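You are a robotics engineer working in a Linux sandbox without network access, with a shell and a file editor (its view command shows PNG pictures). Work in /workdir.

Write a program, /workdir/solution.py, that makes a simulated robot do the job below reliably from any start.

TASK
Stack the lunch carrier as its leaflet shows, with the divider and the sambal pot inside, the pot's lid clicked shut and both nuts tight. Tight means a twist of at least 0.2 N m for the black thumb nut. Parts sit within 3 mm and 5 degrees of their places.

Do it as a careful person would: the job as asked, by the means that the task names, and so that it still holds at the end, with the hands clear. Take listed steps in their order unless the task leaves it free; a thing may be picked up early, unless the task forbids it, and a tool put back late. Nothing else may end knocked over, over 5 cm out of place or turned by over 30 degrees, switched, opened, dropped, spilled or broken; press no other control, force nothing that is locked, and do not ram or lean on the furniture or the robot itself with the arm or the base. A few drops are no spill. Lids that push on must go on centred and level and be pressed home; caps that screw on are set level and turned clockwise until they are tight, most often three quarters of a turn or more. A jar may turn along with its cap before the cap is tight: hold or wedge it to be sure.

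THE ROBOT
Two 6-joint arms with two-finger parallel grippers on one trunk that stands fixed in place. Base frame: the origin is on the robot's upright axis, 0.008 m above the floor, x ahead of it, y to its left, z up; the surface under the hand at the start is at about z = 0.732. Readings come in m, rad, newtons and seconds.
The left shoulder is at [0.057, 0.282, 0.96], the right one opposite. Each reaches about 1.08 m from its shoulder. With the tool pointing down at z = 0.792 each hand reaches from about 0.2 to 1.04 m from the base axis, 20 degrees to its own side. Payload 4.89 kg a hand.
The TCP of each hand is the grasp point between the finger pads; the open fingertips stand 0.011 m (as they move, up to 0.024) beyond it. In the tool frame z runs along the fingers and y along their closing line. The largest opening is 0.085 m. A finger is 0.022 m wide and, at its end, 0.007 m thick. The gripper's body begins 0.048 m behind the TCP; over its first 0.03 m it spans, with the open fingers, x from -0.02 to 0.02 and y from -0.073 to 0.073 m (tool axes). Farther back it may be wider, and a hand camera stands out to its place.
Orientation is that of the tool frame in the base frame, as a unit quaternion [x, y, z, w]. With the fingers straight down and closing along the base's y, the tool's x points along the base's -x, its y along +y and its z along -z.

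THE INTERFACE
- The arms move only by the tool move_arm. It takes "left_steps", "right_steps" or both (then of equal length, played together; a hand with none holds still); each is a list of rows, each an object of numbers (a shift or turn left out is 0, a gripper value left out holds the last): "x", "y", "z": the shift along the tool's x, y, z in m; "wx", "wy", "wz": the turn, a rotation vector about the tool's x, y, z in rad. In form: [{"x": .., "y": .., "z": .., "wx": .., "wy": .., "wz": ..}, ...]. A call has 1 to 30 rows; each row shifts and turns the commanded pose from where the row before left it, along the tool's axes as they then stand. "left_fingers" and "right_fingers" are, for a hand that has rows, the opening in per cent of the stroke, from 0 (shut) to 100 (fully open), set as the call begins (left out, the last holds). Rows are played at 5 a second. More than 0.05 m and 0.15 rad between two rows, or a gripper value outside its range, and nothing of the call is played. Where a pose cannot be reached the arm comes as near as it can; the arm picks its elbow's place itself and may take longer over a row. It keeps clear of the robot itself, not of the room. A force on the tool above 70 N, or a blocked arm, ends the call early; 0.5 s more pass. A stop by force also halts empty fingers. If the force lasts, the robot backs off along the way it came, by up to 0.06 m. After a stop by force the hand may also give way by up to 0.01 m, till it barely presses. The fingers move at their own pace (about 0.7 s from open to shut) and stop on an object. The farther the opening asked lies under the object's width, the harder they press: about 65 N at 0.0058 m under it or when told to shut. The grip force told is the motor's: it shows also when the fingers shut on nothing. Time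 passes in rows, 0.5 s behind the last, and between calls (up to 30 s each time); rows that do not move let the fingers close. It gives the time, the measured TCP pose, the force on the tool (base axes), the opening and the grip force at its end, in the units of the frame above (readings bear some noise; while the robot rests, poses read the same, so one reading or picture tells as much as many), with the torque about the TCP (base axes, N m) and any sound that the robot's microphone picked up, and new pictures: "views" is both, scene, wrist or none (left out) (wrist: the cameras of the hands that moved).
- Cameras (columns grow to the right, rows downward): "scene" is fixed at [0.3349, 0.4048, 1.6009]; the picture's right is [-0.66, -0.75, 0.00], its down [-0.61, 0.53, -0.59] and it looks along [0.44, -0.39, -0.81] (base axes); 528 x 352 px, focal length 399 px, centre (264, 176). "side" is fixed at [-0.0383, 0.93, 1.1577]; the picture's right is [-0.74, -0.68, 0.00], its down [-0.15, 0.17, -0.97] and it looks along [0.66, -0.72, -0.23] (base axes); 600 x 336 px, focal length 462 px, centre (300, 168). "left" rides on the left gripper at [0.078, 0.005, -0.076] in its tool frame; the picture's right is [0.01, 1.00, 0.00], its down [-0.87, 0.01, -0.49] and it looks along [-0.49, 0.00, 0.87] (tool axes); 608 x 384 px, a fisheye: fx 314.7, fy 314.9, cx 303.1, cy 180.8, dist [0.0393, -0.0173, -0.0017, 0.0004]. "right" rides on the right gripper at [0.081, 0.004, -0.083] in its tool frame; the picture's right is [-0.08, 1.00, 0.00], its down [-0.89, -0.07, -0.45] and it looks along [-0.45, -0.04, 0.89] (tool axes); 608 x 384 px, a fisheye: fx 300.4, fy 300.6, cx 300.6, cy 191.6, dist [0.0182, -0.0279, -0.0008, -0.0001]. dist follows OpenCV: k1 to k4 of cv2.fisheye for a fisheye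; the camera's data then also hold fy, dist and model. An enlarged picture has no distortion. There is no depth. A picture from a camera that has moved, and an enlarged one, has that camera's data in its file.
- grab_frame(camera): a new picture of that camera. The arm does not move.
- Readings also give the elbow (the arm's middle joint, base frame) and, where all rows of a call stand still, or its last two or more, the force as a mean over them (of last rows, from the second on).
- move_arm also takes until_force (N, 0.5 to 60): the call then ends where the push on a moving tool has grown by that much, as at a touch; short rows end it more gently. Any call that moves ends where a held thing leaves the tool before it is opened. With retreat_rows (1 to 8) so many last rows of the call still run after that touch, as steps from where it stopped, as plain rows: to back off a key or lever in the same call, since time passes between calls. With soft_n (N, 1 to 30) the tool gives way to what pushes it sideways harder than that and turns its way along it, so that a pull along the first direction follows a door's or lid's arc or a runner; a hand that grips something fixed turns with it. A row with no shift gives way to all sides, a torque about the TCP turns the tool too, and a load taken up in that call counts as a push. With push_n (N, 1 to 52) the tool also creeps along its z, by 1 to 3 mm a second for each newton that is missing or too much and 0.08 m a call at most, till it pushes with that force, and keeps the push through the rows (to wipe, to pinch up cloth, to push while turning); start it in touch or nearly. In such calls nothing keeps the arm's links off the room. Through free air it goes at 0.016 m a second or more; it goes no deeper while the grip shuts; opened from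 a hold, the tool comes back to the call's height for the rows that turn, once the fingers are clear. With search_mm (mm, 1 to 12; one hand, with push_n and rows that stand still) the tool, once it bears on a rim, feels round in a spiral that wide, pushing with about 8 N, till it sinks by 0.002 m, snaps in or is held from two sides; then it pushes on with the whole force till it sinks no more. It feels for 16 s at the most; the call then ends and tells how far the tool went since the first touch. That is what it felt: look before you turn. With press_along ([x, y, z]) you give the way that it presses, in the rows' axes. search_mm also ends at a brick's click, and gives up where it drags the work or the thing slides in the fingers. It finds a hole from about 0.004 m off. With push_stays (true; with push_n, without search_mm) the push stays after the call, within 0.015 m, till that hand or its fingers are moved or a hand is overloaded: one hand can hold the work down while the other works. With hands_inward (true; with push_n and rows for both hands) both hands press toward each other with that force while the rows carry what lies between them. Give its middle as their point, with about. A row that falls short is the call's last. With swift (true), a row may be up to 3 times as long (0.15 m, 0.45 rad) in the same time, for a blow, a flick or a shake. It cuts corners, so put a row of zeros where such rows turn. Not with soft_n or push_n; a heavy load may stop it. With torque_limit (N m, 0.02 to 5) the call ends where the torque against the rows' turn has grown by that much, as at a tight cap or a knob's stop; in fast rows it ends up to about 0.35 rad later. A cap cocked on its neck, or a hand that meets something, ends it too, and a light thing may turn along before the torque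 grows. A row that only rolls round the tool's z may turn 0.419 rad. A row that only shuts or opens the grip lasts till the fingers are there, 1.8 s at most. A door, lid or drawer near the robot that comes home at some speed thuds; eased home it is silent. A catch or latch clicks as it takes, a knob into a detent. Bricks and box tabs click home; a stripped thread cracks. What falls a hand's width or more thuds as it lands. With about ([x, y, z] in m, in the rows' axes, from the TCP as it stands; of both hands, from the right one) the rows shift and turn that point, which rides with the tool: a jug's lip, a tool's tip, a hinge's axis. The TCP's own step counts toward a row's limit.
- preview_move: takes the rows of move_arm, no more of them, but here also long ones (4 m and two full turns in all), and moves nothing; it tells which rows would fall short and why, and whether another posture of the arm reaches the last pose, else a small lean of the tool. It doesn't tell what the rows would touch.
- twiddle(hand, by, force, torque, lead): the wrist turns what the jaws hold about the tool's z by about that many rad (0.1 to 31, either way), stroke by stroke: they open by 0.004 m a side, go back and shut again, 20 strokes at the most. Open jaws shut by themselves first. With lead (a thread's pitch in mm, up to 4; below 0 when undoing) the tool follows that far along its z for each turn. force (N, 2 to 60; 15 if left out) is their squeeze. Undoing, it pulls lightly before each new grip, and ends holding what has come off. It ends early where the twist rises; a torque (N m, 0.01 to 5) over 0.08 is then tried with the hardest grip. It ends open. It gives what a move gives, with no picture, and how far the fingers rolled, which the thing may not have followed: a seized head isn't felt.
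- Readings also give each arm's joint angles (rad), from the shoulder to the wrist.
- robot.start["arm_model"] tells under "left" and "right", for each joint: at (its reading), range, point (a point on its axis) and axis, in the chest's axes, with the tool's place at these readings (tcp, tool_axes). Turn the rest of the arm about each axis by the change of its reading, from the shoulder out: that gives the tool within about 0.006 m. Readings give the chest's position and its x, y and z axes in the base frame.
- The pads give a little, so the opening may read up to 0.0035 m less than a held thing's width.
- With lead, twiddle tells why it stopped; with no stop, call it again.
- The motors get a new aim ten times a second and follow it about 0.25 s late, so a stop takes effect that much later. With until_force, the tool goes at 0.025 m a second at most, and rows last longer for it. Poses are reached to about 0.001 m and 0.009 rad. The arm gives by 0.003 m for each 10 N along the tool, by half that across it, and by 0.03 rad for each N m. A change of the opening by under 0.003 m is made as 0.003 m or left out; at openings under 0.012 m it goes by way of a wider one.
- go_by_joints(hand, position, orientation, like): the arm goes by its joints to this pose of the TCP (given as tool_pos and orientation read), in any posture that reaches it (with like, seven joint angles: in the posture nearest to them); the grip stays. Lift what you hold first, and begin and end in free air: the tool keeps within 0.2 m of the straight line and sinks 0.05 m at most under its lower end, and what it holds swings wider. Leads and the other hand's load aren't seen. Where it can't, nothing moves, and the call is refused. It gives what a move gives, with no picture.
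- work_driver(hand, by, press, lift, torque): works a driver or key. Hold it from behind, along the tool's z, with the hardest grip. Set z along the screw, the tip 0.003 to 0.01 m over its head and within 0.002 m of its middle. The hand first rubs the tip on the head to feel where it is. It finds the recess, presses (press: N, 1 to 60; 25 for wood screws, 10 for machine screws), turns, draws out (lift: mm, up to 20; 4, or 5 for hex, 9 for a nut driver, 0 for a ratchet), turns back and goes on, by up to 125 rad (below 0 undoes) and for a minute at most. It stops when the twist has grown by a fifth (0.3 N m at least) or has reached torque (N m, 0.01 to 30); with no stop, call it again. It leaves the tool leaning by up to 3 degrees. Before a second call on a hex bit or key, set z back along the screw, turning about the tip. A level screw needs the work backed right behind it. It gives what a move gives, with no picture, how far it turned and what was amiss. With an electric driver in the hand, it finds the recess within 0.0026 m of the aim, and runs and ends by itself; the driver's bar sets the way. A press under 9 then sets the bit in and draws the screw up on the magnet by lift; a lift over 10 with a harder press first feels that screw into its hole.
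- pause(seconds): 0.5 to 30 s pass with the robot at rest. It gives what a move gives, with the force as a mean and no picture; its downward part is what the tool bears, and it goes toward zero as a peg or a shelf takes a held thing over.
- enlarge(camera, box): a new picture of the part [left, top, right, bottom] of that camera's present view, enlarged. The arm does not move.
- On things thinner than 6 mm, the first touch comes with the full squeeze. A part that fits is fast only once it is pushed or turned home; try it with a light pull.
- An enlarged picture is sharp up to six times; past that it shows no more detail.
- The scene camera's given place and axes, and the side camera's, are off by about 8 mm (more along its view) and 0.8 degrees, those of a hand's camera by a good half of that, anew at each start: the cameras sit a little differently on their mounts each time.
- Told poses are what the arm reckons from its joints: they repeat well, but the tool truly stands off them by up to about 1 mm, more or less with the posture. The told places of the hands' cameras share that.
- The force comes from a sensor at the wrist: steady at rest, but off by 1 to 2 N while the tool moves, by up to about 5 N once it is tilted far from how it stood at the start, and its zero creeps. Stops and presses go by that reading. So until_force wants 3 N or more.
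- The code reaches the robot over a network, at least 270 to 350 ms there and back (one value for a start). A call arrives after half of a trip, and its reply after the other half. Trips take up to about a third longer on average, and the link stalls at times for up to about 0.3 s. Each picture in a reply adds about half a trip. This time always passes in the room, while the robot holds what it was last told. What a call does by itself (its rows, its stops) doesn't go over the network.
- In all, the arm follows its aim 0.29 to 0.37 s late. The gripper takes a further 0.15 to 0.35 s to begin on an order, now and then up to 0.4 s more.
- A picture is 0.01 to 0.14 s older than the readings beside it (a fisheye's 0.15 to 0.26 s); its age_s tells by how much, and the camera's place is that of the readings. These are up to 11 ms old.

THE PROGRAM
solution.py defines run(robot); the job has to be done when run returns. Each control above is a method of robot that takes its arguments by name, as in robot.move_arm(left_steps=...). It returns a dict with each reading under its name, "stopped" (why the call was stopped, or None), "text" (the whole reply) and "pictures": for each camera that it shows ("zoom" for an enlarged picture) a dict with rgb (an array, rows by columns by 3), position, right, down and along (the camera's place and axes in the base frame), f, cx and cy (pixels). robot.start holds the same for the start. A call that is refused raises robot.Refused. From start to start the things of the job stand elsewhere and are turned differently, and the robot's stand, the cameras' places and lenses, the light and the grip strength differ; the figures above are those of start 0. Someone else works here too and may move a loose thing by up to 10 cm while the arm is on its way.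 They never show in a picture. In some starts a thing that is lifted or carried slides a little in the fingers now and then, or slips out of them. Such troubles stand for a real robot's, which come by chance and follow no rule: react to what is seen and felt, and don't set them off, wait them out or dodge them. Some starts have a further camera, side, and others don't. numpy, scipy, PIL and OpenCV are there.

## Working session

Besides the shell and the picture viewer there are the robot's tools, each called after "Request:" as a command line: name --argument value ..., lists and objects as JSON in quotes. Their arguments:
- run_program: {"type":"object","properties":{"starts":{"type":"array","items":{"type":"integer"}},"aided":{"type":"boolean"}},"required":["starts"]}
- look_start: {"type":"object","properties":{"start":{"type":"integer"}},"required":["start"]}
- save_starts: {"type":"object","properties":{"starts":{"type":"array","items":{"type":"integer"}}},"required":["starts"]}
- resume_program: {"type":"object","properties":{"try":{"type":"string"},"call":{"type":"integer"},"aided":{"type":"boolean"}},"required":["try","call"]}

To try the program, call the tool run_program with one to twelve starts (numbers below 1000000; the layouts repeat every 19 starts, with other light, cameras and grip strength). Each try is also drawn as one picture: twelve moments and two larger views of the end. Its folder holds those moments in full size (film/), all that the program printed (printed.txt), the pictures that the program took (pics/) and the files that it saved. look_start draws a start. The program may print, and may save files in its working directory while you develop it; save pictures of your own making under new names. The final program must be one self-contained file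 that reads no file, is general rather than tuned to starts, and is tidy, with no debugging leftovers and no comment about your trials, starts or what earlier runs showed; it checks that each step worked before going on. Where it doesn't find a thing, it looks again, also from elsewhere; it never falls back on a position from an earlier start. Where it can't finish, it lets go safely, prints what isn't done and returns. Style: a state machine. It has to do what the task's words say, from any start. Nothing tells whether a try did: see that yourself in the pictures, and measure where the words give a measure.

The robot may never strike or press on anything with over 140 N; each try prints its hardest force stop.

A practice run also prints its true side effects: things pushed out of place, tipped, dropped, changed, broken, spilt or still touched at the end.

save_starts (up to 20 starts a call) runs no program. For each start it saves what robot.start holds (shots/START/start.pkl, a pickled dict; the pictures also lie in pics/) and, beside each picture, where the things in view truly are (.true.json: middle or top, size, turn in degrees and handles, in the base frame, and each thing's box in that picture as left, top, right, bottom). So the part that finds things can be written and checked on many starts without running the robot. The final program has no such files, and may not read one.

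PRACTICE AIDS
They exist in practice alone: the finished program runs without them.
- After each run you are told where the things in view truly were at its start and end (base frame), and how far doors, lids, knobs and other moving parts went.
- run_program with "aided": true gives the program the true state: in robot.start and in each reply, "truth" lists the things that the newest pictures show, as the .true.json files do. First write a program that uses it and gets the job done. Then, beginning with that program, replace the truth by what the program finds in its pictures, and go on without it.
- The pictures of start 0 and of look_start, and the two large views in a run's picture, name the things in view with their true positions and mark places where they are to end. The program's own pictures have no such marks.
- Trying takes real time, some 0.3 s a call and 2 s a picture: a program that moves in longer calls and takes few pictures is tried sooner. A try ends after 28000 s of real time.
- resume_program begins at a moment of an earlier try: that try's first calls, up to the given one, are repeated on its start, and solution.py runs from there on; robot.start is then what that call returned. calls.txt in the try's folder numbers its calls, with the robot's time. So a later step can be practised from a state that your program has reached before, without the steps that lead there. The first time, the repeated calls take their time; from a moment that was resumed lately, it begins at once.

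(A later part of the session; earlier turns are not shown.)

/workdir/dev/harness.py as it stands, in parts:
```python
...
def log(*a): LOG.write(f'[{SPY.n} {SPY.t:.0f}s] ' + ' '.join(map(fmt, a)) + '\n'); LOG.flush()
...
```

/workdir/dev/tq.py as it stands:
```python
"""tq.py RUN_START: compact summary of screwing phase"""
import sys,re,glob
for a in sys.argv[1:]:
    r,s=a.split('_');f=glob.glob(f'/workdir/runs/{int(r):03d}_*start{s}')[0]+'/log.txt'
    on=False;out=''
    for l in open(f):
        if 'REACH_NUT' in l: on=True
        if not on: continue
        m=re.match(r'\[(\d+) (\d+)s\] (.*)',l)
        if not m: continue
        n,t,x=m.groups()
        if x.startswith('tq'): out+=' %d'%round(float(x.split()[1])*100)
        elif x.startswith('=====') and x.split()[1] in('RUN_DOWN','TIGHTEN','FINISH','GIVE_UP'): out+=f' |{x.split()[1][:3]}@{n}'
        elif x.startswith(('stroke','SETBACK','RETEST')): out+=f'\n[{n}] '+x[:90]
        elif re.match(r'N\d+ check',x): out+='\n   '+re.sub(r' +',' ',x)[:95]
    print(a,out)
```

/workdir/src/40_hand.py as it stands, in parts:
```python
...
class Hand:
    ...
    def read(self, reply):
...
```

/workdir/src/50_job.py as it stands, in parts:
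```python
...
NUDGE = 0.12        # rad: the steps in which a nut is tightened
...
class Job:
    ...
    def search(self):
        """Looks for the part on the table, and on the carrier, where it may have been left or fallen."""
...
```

Request:
run_program --starts '[20,21,22,23,24,30,32]' --aided true

```text
start 20: the program ran to its end; ended at 1270 s after 551 calls; force stops 0; side effects: none; picture: runs/018_start20/film.png
truly, at the start (base frame, m): green tin middle [0.626, 0.101, 0.836], turned -99.0 degrees; blue divider middle [0.77, -0.272, 0.778], turned 100.0 degrees; yellow tin middle [0.498, 0.371, 0.785], turned -137.0 degrees; sambal pot middle [0.479, -0.011, 0.762], turned -71.0 degrees; red tin middle [0.679, 0.423, 0.785], turned -80.0 degrees; green lid middle [0.743, -0.104, 0.769], turned -50.0 degrees; carrying handle middle [0.613, -0.126, 0.784], turned -75.0 degrees; orange lid middle [0.638, -0.283, 0.763], turned 79.0 degrees; black thumb nut middle [0.463, -0.266, 0.754], turned 102.0 degrees; black thumb nut middle [0.462, -0.21, 0.754], turned 103.0 degrees; lid board middle [0.669, -0.167, 0.759], turned -75.0 degrees; tin board middle [0.603, 0.386, 0.752], turned -79.0 degrees; checked tea towel middle [0.604, 0.671, 0.77], its own corners [[0.576, 0.742, 0.748], [0.691, 0.737, 0.748], [0.606, 0.61, 0.748], [0.468, 0.644, 0.748]], 21% lying open
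truly, at the end (base frame, m): green tin middle [0.626, 0.098, 0.836], turned -104.0 degrees; blue divider middle [0.625, 0.098, 0.772], turned 76.0 degrees; yellow tin middle [0.626, 0.098, 0.824], turned -104.0 degrees; sambal pot middle [0.626, 0.097, 0.818], turned -35.0 degrees; red tin middle [0.627, 0.098, 0.874], turned 76.0 degrees; green lid middle [0.626, 0.098, 0.909], turned -104.0 degrees; carrying handle middle [0.626, 0.098, 0.932], turned 76.0 degrees; orange lid middle [0.626, 0.097, 0.832], turned 101.0 degrees; black thumb nut middle [0.609, 0.028, 0.916], turned 162.0 degrees; black thumb nut middle [0.643, 0.169, 0.916], turned 69.0 degrees; tin board middle [0.603, 0.386, 0.752], turned -79.0 degrees; checked tea towel middle [0.604, 0.671, 0.77], its own corners [[0.576, 0.742, 0.748], [0.691, 0.737, 0.748], [0.606, 0.61, 0.748], [0.468, 0.644, 0.748]], 21% lying open; lid board middle [0.669, -0.167, 0.759], turned -75.0 degrees

start 21: the program ran to its end; ended at 1217 s after 517 calls; force stops 0; side effects: none; picture: runs/018_start21/film.png
truly, at the start (base frame, m): green tin middle [0.771, 0.032, 0.843], turned -107.0 degrees; blue divider middle [0.846, -0.4, 0.78], turned 90.0 degrees; yellow tin middle [0.679, 0.278, 0.786], turned 109.0 degrees; sambal pot middle [0.658, 0.013, 0.763], turned -82.0 degrees; red tin middle [0.839, 0.276, 0.786], turned -29.0 degrees; green lid middle [0.845, -0.233, 0.771], turned 75.0 degrees; carrying handle middle [0.741, -0.328, 0.786], turned 96.0 degrees; orange lid middle [0.646, -0.243, 0.763], turned -174.0 degrees; black thumb nut middle [0.583, -0.349, 0.755], turned 27.0 degrees; black thumb nut middle [0.631, -0.361, 0.765], turned 129.0 degrees; lid board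 middle [0.761, -0.297, 0.759], turned -89.0 degrees; tin board middle [0.767, 0.259, 0.751], turned -84.0 degrees
truly, at the end (base frame, m): green tin middle [0.772, 0.031, 0.843], turned -108.0 degrees; blue divider middle [0.77, 0.032, 0.773], turned 72.0 degrees; yellow tin middle [0.772, 0.032, 0.829], turned 72.0 degrees; sambal pot middle [0.773, 0.032, 0.823], turned -90.0 degrees; red tin middle [0.772, 0.031, 0.883], turned 72.0 degrees; green lid middle [0.772, 0.031, 0.921], turned 72.0 degrees; carrying handle middle [0.773, 0.031, 0.946], turned -108.0 degrees; orange lid middle [0.773, 0.032, 0.838], turned -161.0 degrees; black thumb nut middle [0.748, -0.043, 0.928], turned 40.0 degrees; black thumb nut middle [0.795, 0.106, 0.928], turned -12.0 degrees; lid board middle [0.761, -0.297, 0.759], turned -89.0 degrees

start 22: the program ran to its end; ended at 1199 s after 518 calls; force stops 0; side effects: none; picture: runs/018_start22/film.png
truly, at the start (base frame, m): green tin middle [0.695, 0.03, 0.827], turned -61.0 degrees; blue divider middle [0.771, -0.344, 0.766], turned 98.0 degrees; yellow tin middle [0.671, 0.296, 0.773], turned -136.0 degrees; sambal pot middle [0.503, -0.09, 0.75], turned -52.0 degrees; red tin middle [0.507, 0.231, 0.773], turned 83.0 degrees; green lid middle [0.761, -0.237, 0.758], turned -127.0 degrees; carrying handle middle [0.632, -0.205, 0.773], turned 87.0 degrees; orange lid middle [0.563, -0.207, 0.751], turned 69.0 degrees; black thumb nut middle [0.518, -0.327, 0.742], turned -86.0 degrees; black thumb nut middle [0.587, -0.263, 0.752], turned 94.0 degrees; lid board middle [0.687, -0.242, 0.747], turned -82.0 degrees; tin board middle [0.583, 0.273, 0.739], turned -70.0 degrees; lunch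 carrier leaflet middle [0.917, 0.054, 0.867], turned -85.0 degrees; checked tea towel middle [0.619, 0.585, 0.757], its own corners [[0.59, 0.656, 0.736], [0.706, 0.651, 0.736], [0.621, 0.524, 0.736], [0.483, 0.557, 0.736]], 21% lying open
truly, at the end (base frame, m): green tin middle [0.696, 0.029, 0.827], turned -65.0 degrees; blue divider middle [0.697, 0.03, 0.76], turned 115.0 degrees; yellow tin middle [0.697, 0.028, 0.814], turned 115.0 degrees; sambal pot middle [0.697, 0.028, 0.808], turned -57.0 degrees; red tin middle [0.696, 0.029, 0.866], turned -65.0 degrees; green lid middle [0.697, 0.029, 0.902], turned -65.0 degrees; carrying handle middle [0.697, 0.029, 0.926], turned -65.0 degrees; orange lid middle [0.697, 0.028, 0.823], turned 71.0 degrees; black thumb nut middle [0.729, -0.039, 0.909], turned 96.0 degrees; black thumb nut middle [0.664, 0.097, 0.91], turned 142.0 degrees; checked tea towel middle [0.619, 0.585, 0.757], its own corners [[0.59, 0.656, 0.736], [0.706, 0.651, 0.736], [0.621, 0.524, 0.736], [0.483, 0.557, 0.736]], 21% lying open; tin board middle [0.583, 0.273, 0.739], turned -70.0 degrees; lid board middle [0.687, -0.242, 0.747], turned -82.0 degrees

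start 23: the program ran to its end; ended at 1234 s after 535 calls; force stops 0; side effects: none; picture: runs/018_start23/film.png
truly, at the start (base frame, m): green tin middle [0.775, 0.032, 0.829], turned 13.0 degrees; blue divider middle [0.889, -0.357, 0.767], turned 99.0 degrees; yellow tin middle [0.56, 0.288, 0.774], turned -7.0 degrees; sambal pot middle [0.566, -0.065, 0.75], turned -66.0 degrees; red tin middle [0.752, 0.255, 0.774], turned 174.0 degrees; green lid middle [0.833, -0.18, 0.758], turned 54.0 degrees; carrying handle middle [0.738, -0.23, 0.773], turned 118.0 degrees; orange lid middle [0.671, -0.255, 0.751], turned -24.0 degrees; black thumb nut middle [0.576, -0.29, 0.742], turned -55.0 degrees; black thumb nut middle [0.669, -0.39, 0.752], turned -112.0 degrees; lid board middle [0.774, -0.257, 0.747], turned -73.0 degrees; tin board middle [0.684, 0.26, 0.739], turned -82.0 degrees
truly, at the end (base frame, m): green tin middle [0.776, 0.032, 0.829], turned 9.0 degrees; blue divider middle [0.776, 0.033, 0.76], turned 9.0 degrees; yellow tin middle [0.776, 0.032, 0.815], turned 9.0 degrees; sambal pot middle [0.776, 0.032, 0.81], turned -86.0 degrees; red tin middle [0.775, 0.033, 0.869], turned -171.0 degrees; green lid middle [0.777, 0.032, 0.906], turned 10.0 degrees; carrying handle middle [0.776, 0.031, 0.931], turned -171.0 degrees; orange lid middle [0.776, 0.032, 0.825], turned -44.0 degrees; black thumb nut middle [0.852, 0.045, 0.914], turned 12.0 degrees; black thumb nut middle [0.7, 0.02, 0.913], turned 105.0 degrees; checked tea towel middle [0.642, 0.572, 0.757], its own corners [[0.607, 0.641, 0.735], [0.723, 0.647, 0.735], [0.65, 0.512, 0.735], [0.509, 0.533, 0.735]], 21% lying open; tin board middle [0.684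, 0.26, 0.739], turned -82.0 degrees

start 24: the program ran to its end; ended at 539 s after 256 calls; force stops 0; side effects: none; picture: runs/018_start24/film.png
truly, at the start (base frame, m): green tin middle [0.742, 0.056, 0.828], turned 87.0 degrees; blue divider middle [0.873, -0.358, 0.764], turned 98.0 degrees; yellow tin middle [0.606, 0.253, 0.772], turned 45.0 degrees; sambal pot middle [0.629, -0.103, 0.752], turned 94.0 degrees; red tin middle [0.824, 0.31, 0.772], turned -15.0 degrees; green lid middle [0.838, -0.164, 0.755], turned 145.0 degrees; carrying handle middle [0.716, -0.218, 0.771], turned 105.0 degrees; orange lid middle [0.671, -0.236, 0.747], turned 2.0 degrees; black thumb nut middle [0.6, -0.341, 0.738], turned -86.0 degrees; black thumb nut middle [0.735, -0.339, 0.749], turned -174.0 degrees; tin board middle [0.739, 0.282, 0.736], turned -84.0 degrees; lid board middle [0.778, -0.241, 0.743], turned -77.0 degrees; checked tea towel middle [0.732, 0.587, 0.753], its own corners [[0.704, 0.658, 0.731], [0.819, 0.654, 0.731], [0.735, 0.526, 0.731], [0.597, 0.558, 0.731]], 21% lying open
truly, at the end (base frame, m): green tin middle [0.742, 0.056, 0.828], turned 87.0 degrees; blue divider middle [0.863, -0.044, 0.737], turned 97.0 degrees; yellow tin middle [0.606, 0.253, 0.772], turned 45.0 degrees; sambal pot middle [0.629, -0.103, 0.752], turned 94.0 degrees; red tin middle [0.824, 0.31, 0.772], turned -15.0 degrees; green lid middle [0.838, -0.164, 0.755], turned 145.0 degrees; carrying handle middle [0.716, -0.218, 0.771], turned 105.0 degrees; orange lid middle [0.671, -0.236, 0.747], turned 2.0 degrees; black thumb nut middle [0.6, -0.341, 0.738], turned -86.0 degrees; black thumb nut middle [0.735, -0.339, 0.749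], turned -174.0 degrees; checked tea towel middle [0.732, 0.587, 0.753], its own corners [[0.704, 0.658, 0.731], [0.819, 0.654, 0.731], [0.735, 0.526, 0.731], [0.597, 0.558, 0.731]], 21% lying open
carry: the right arm was stopped in row 10 (right hand): the held thing left the tool; the commanded pose is now the measured one
find_part: the divider isn't where it was seen
find_part: the divider isn't where it was seen
find_part: the divider isn't where it was seen
find_part: the divider isn't where it was seen
find_part: the divider isn't where it was seen
find_part: the divider isn't where it was seen
find_part: the divider isn't where it was seen
find_part: the divider isn't where it was seen
not done: fit the divider, fit the yellow tin, fit the sambal pot, fit the orange lid, fit the red tin, fit the green lid, fit the handle, fit the thumb nut, fit the thumb nut, start the thumb nut, tighten the thumb nut, tighten the thumb nut

start 30: the program ran to its end; ended at 1648 s after 711 calls; force stops 0; side effects: none; picture: runs/018_start30/film.png
truly, at the start (base frame, m): green tin middle [0.83, -0.03, 0.842], turned -51.0 degrees; blue divider middle [0.974, -0.34, 0.779], turned 112.0 degrees; yellow tin middle [0.81, 0.316, 0.786], turned 159.0 degrees; sambal pot middle [0.679, -0.007, 0.763], turned 21.0 degrees; red tin middle [0.62, 0.189, 0.786], turned -153.0 degrees; green lid middle [0.946, -0.236, 0.77], turned -21.0 degrees; carrying handle middle [0.832, -0.255, 0.786], turned 112.0 degrees; orange lid middle [0.772, -0.272, 0.763], turned 20.0 degrees; black thumb nut middle [0.856, -0.375, 0.765], turned 52.0 degrees; black thumb nut middle [0.714, -0.347, 0.754], turned 157.0 degrees; tin board middle [0.741, 0.227,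 0.751], turned -73.0 degrees; lid board middle [0.879, -0.273, 0.759], turned -75.0 degrees
truly, at the end (base frame, m): green tin middle [0.825, -0.028, 0.842], turned -59.0 degrees; blue divider middle [0.826, -0.027, 0.773], turned 121.0 degrees; yellow tin middle [0.826, -0.027, 0.829], turned 122.0 degrees; sambal pot middle [0.826, -0.027, 0.823], turned 13.0 degrees; red tin middle [0.825, -0.027, 0.883], turned 122.0 degrees; green lid middle [0.826, -0.028, 0.92], turned -58.0 degrees; carrying handle middle [0.826, -0.028, 0.945], turned 121.0 degrees; orange lid middle [0.826, -0.027, 0.838], turned -9.0 degrees; black thumb nut middle [0.784, 0.039, 0.928], turned -145.0 degrees; black thumb nut middle [0.866, -0.094, 0.928], turned 103.0 degrees; checked tea towel middle [0.672, 0.524, 0.769], its own corners [[0.632, 0.589, 0.747], [0.746, 0.605, 0.747], [0.686, 0.465, 0.747], [0.543, 0.473, 0.747]], 21% lying open
insert: the divider was stopped 7 mm over its seat
carry: the left arm was stopped in row 8 (left hand): the held thing left the tool; the commanded pose is now the measured one
align: the red tin has slid in the fingers

start 32: the program ran to its end; ended at 1248 s after 534 calls; force stops 0; side effects: none; picture: runs/018_start32/film.png
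truly, at the start (base frame, m): green tin middle [0.767, 0.044, 0.836], turned -117.0 degrees; blue divider middle [0.88, -0.299, 0.778], turned 103.0 degrees; yellow tin middle [0.54, 0.252, 0.786], turned 68.0 degrees; sambal pot middle [0.604, 0.008, 0.762], turned 115.0 degrees; red tin middle [0.752, 0.307, 0.786], turned -78.0 degrees; green lid middle [0.857, -0.149, 0.769], turned -10.0 degrees; carrying handle middle [0.757, -0.193, 0.784], turned 129.0 degrees; orange lid middle [0.654, -0.166, 0.762], turned -153.0 degrees; black thumb nut middle [0.631, -0.274, 0.754], turned -165.0 degrees; black thumb nut middle [0.704, -0.331, 0.764], turned 41.0 degrees; tin board middle [0.671, 0.29, 0.752], turned -78.0 degrees; checked tea towel middle [0.642, 0.595, 0.769], its own corners [[0.606, 0.663, 0.748], [0.721, 0.67, 0.748], [0.651, 0.535, 0.748], [0.509, 0.553, 0.748]], 21% lying open; lid board middle [0.792, -0.222, 0.759], turned -77.0 degrees
truly, at the end (base frame, m): green tin middle [0.765, 0.042, 0.836], turned -123.0 degrees; blue divider middle [0.765, 0.042, 0.772], turned 57.0 degrees; yellow tin middle [0.765, 0.043, 0.824], turned -123.0 degrees; sambal pot middle [0.765, 0.043, 0.818], turned 122.0 degrees; red tin middle [0.766, 0.043, 0.874], turned -123.0 degrees; green lid middle [0.765, 0.041, 0.909], turned -123.0 degrees; carrying handle middle [0.765, 0.041, 0.933], turned -124.0 degrees; orange lid middle [0.765, 0.043, 0.833], turned -146.0 degrees; black thumb nut middle [0.725, -0.019, 0.916], turned -47.0 degrees; black thumb nut middle [0.805, 0.103, 0.917], turned 24.0 degrees; checked tea towel middle [0.642, 0.595, 0.769], its own corners [[0.606, 0.663, 0.748], [0.721, 0.67, 0.748], [0.651, 0.535, 0.748], [0.509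, 0.553, 0.748]], 21% lying open; tin board middle [0.671, 0.29, 0.752], turned -78.0 degrees
carry: the left arm was stopped in row 9 (left hand): the held thing left the tool; the commanded pose is now the measured one
```

```bash
cd /workdir && . dev/env; mkdir -p keep; cp -r src keep/src_018; python dev/tq.py 18_20 18_21 18_22 18_23 18_30 18_32 | grep -v check | sed -E 's/( -?[0-6]){4,}/ ../g' | cut -c1-260; python dev/sm.py 18
```

```text
18_20 
[314] stroke left 1.20 2.05 0 hold 0.60 0.95 |RUN@320 ..
[372] stroke right 1.27 2.05 0 hold -1.20 0.80 |RUN@378 .. 8 16 |TIG@453 18 23 19 21 19 18 22 25 26 29 25 23 26 29 31 30 32 35 35 82
[489] stroke left 1.20 1.97 0 hold 0.60 0.95 |RUN@495 .. 9 11 18 |TIG@537 20 25 59 113
18_21 
[316] stroke left 1.27 1.90 0 hold 1.80 0.80 |RUN@322 ..
[358] stroke right 1.35 1.97 0 hold -1.20 0.65 |RUN@364 ..2 23 |TIG@420 27 25 23 30 28 28 32 33 35 41 32 23 30 32 35 36 39 39 98
[455] stroke left 1.27 1.90 0 hold 1.80 0.80 |RUN@461 .. 7 11 16 |TIG@497 21 23 26 30 27 30 28 45 98
18_22 
[317] stroke left 1.27 -0.43 0 hold 1.50 0.65 |RUN@323 ..
[375] stroke right 1.27 -0.43 0 hold -0.30 0.95 |RUN@381 ..8 |TIG@443 17 21 18 20 24 25 25 26 27 26 24 24 26 64 66 149
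[475] stroke left 1.27 -0.43 0 hold 1.50 0.65 |RUN@481 .. 7 10 901 |TIG@505 152
18_23 
[321] stroke left 1.27 0.85 0 hold 0.90 0.95 |RUN@327 ..
[379] stroke right 1.27 0.85 0 hold -1.80 0.95 |RUN@385 ..1 903 |TIG@447 29 30 29 31 35 36 37 36 38 37 39 41 41 44 41 103
[481] stroke left 1.20 0.77 0 hold 0.90 0.95 |RUN@487 .. 8 9 13 |TIG@509 17 15 18 17 18 19 18 18 17 25 28 28 32 26 99
18_30 
[362] stroke left 1.35 -0.20 0 hold 1.50 0.65 |RUN@368 ..
[420] stroke right 0.45 -0.35 0.10 hold -1.50 0.80 |RUN@426 .. 8 12 21 |TIG@613 22 22 21 20 27 26 24 30 22 25 31 35 29 31 41 35 33 37 35 33 40 35 42 75
[663] stroke left 1.27 -0.35 0 hold 1.50 0.65 |RUN@669 .. 7 7 12 904 |TIG@697 39 73
18_32 
[344] stroke left 1.20 1.67 0 hold 1.80 0.95 |RUN@350 ..
[376] stroke right 1.27 1.75 0 hold -1.50 0.80 |RUN@382 ..1 14 |TIG@438 16 17 17 18 18 18 19 19 21 20 21 22 24 49 116
[469] stroke left 1.20 1.67 0 hold 0.30 0.95 |RUN@475 .. 7 11 909 |TIG@521 124
divider | min m: carrier 0.69 part 0.05 near 0.73 load 0.65 inspect 0.54 stack 0.70 host 0.72 check 0.19
    h [-1.9, -1.4, -0.4, 0.9, 1.0, 1.8, 6.7] xy max 2.4 z -3.6..11.4 tilt max 90 n 14
yellow tin | min m: part 0.70 near 0.63 load 0.64 stack 0.56 host 0.71 check 0.17
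    h [-0.9, -0.9, -0.9, -0.6, -0.5, 0.7] xy max 3.7 z -1.4..0.4 tilt max 72 n 7
sambal pot | min m: part 0.74 near 0.73 load 0.63 stack 0.48 host 0.69 check 0.54
    h [0.0, 0.3, 0.7, 1.0, 1.2, 1.4] xy max 0.9 z -1.2..1.1 tilt max 23 n 6
orange lid | min m: part 0.84 near 0.78 load 0.85 stack 0.40 host 0.54 check 0.68
    h [0.8, 1.3, 1.6, 1.8, 2.0, 2.2] xy max 1.1 z 0.2..2.8 tilt max 24 n 12
red tin | min m: part 0.74 near 0.72 load 0.69 stack 0.55 host 0.67 check 0.19
    h [-2.4, -1.9, -1.6, -1.5, -1.4, -0.6] xy max 3.8 z -0.3..0.1 tilt max 121 n 7
green lid | min m: part 0.67 near 0.69 load 0.56 stack 0.54 host 0.62 check 0.67
    h [-1.0, -0.7, -0.6, -0.5, -0.4, 0.1] xy max 0.3 z -0.1..0.1 tilt max 6 n 6
handle | min m: part 0.73 near 0.74 load 0.70 stack 0.52 host 0.63 check 0.68
    h [-0.2, -0.1, 0.0, 0.1, 0.2, 0.7] xy max 0.3 z -0.3..-0.1 tilt max 5 n 6
thumb nut | min m: part 0.82 near 0.81 load 0.61 stack 0.37 host 0.50 check 0.68
    h [4.6, 4.8, 5.3, 5.9, 5.9, 5.9, 6.0, 6.2, 6.3, 6.6, 7.1, 7.9, 15.4, 15.6, 15.6] xy max 2.1 z -1.5..7.0 tilt max 24 n 49
```

```bash
cd /workdir && . dev/env
grep -ho "heard.*" runs/018_*/text.txt | cut -c1-80 | sort | uniq -c; python - <<'E'
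import re,glob,pickle
for d in sorted(glob.glob('/workdir/runs/01[2478]_start*')):
    L=open(d+'/log.txt').read().splitlines();T=pickle.load(open(d+'/dev.pkl','rb'))['truth']
    for i,l in enumerate(L):
        if 'move_arm' in l and 'left the tool' in l:
            st=[x for x in L[:i] if '=====' in x][-1];name=' '.join(st.split()[4:-2]);n=int(l[1:].split()[0])
            g=[x for x in L[:i] if '===== PICK' in x][-1]
            if 'nut' in name and 'CARRY' not in st: continue
            f=lambda k:[(x['centre'],x['tilt']) for x in T.get(k,[]) if name in x['name']]
            print(d[-11:],st.split()[3],name,'t since PICK',int(l.split()[1][:-2])-int(g.split()[1][:-2]),re.search(r'row \d+',l).group(0),re.search(r"_steps': (\d+)",l).group(1),'tool',re.search(r'} (\[[^]]*\])',l).group(1),'\n   ',f(n-1),'->',f(n),f(n+3),'thud' in l)
E
```

```text
      6 heard: snap
      1 heard: thud
      1 heard: thud, thud
/012_start3 PICK sambal pot t since PICK 34 row 1 1 tool [503.8 -90.7 768.5] 
    [([0.503, -0.091, 0.75], 0)] -> [([0.503, -0.091, 0.75], 0)] [([0.503, -0.091, 0.75], 0)] False
/012_start8 PICK sambal pot t since PICK 27 row 1 1 tool [578.9  60.7 779.6] 
    [([0.578, 0.061, 0.759], 0)] -> [([0.578, 0.061, 0.759], 0)] [([0.578, 0.061, 0.759], 0)] False
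/014_start0 INSPECT divider t since PICK 16 row 16 16 tool [ 560.1  -79.5 1040.3] 
    [([0.999, -0.29, 0.807], 0)] -> [([0.592, -0.097, 0.753], 0)] [([0.592, -0.097, 0.753], 0)] True
017_start20 PICK divider t since PICK 10 row 5 7 tool [ 738.2 -277.2  850.6] 
    [([0.77, -0.272, 0.778], 0)] -> [([0.768, -0.272, 0.778], 0)] [([0.768, -0.272, 0.778], 0)] False
017_start24 CARRY thumb nut t since PICK 14 row 8 17 tool [ 763.7 -137.9  938.6] 
    [([0.739, -0.024, 0.923], 0), ([0.735, -0.339, 0.793], 0)] -> [([0.739, -0.024, 0.923], 0), ([0.758, -0.181, 0.749], 0)] [([0.739, -0.024, 0.923], 0), ([0.758, -0.181, 0.749], 0)] True
018_start24 CARRY divider t since PICK 29 row 10 10 tool [782.8  -5.  998.7] 
    [([0.53, -0.078, 1.005], 5)] -> [([0.862, -0.049, 0.741], 100)] [([0.863, -0.044, 0.737], 104)] True
018_start30 CARRY yellow tin t since PICK 16 row 8 10 tool [898.   85.  943.7] 
    [([0.809, 0.314, 0.827], 3)] -> [([0.866, 0.113, 0.782], 5)] [([0.866, 0.113, 0.782], 5)] False
018_start32 CARRY red tin t since PICK 16 row 9 16 tool [ 697.6  229.3 1006.7] 
    [([0.75, 0.307, 0.828], 2)] -> [([0.744, 0.307, 0.786], 0)] [([0.744, 0.307, 0.786], 0)] True
```

```bash
cd /workdir && . dev/env; wc -l src/*.py; ls dev
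```

```text
  185 src/10_geom.py
  257 src/20_solids.py
   52 src/22_hand_shape.py
   88 src/25_calib.py
  169 src/30_parts.py
  125 src/35_find.py
  191 src/40_hand.py
  162 src/45_plan.py
   67 src/48_scene.py
  552 src/50_job.py
 1848 total
DC.json
DD.json
DH.json
DL.json
DN.json
DO.json
DP.json
DT.json
base0.py
both.py
build.py
collect.py
ed.py
env
fake.py
fingers.pkl
hand0.py
harness.py
learn.py
lg
lib.py
mont.py
mounts.pkl
nt.py
runs.py
shapes_p.py
show.py
sift_mounts.pkl
sm.py
t_hold.py
t_load.py
t_loc.py
t_loc2.py
t_loc3.py
t_plan.py
t_scale.py
t_spot.py
tq.py
tr.py
truth.json
truth0.py
x_nut1.py
x_prev.py
x_retest.py
x_room.py
x_truth.py
```

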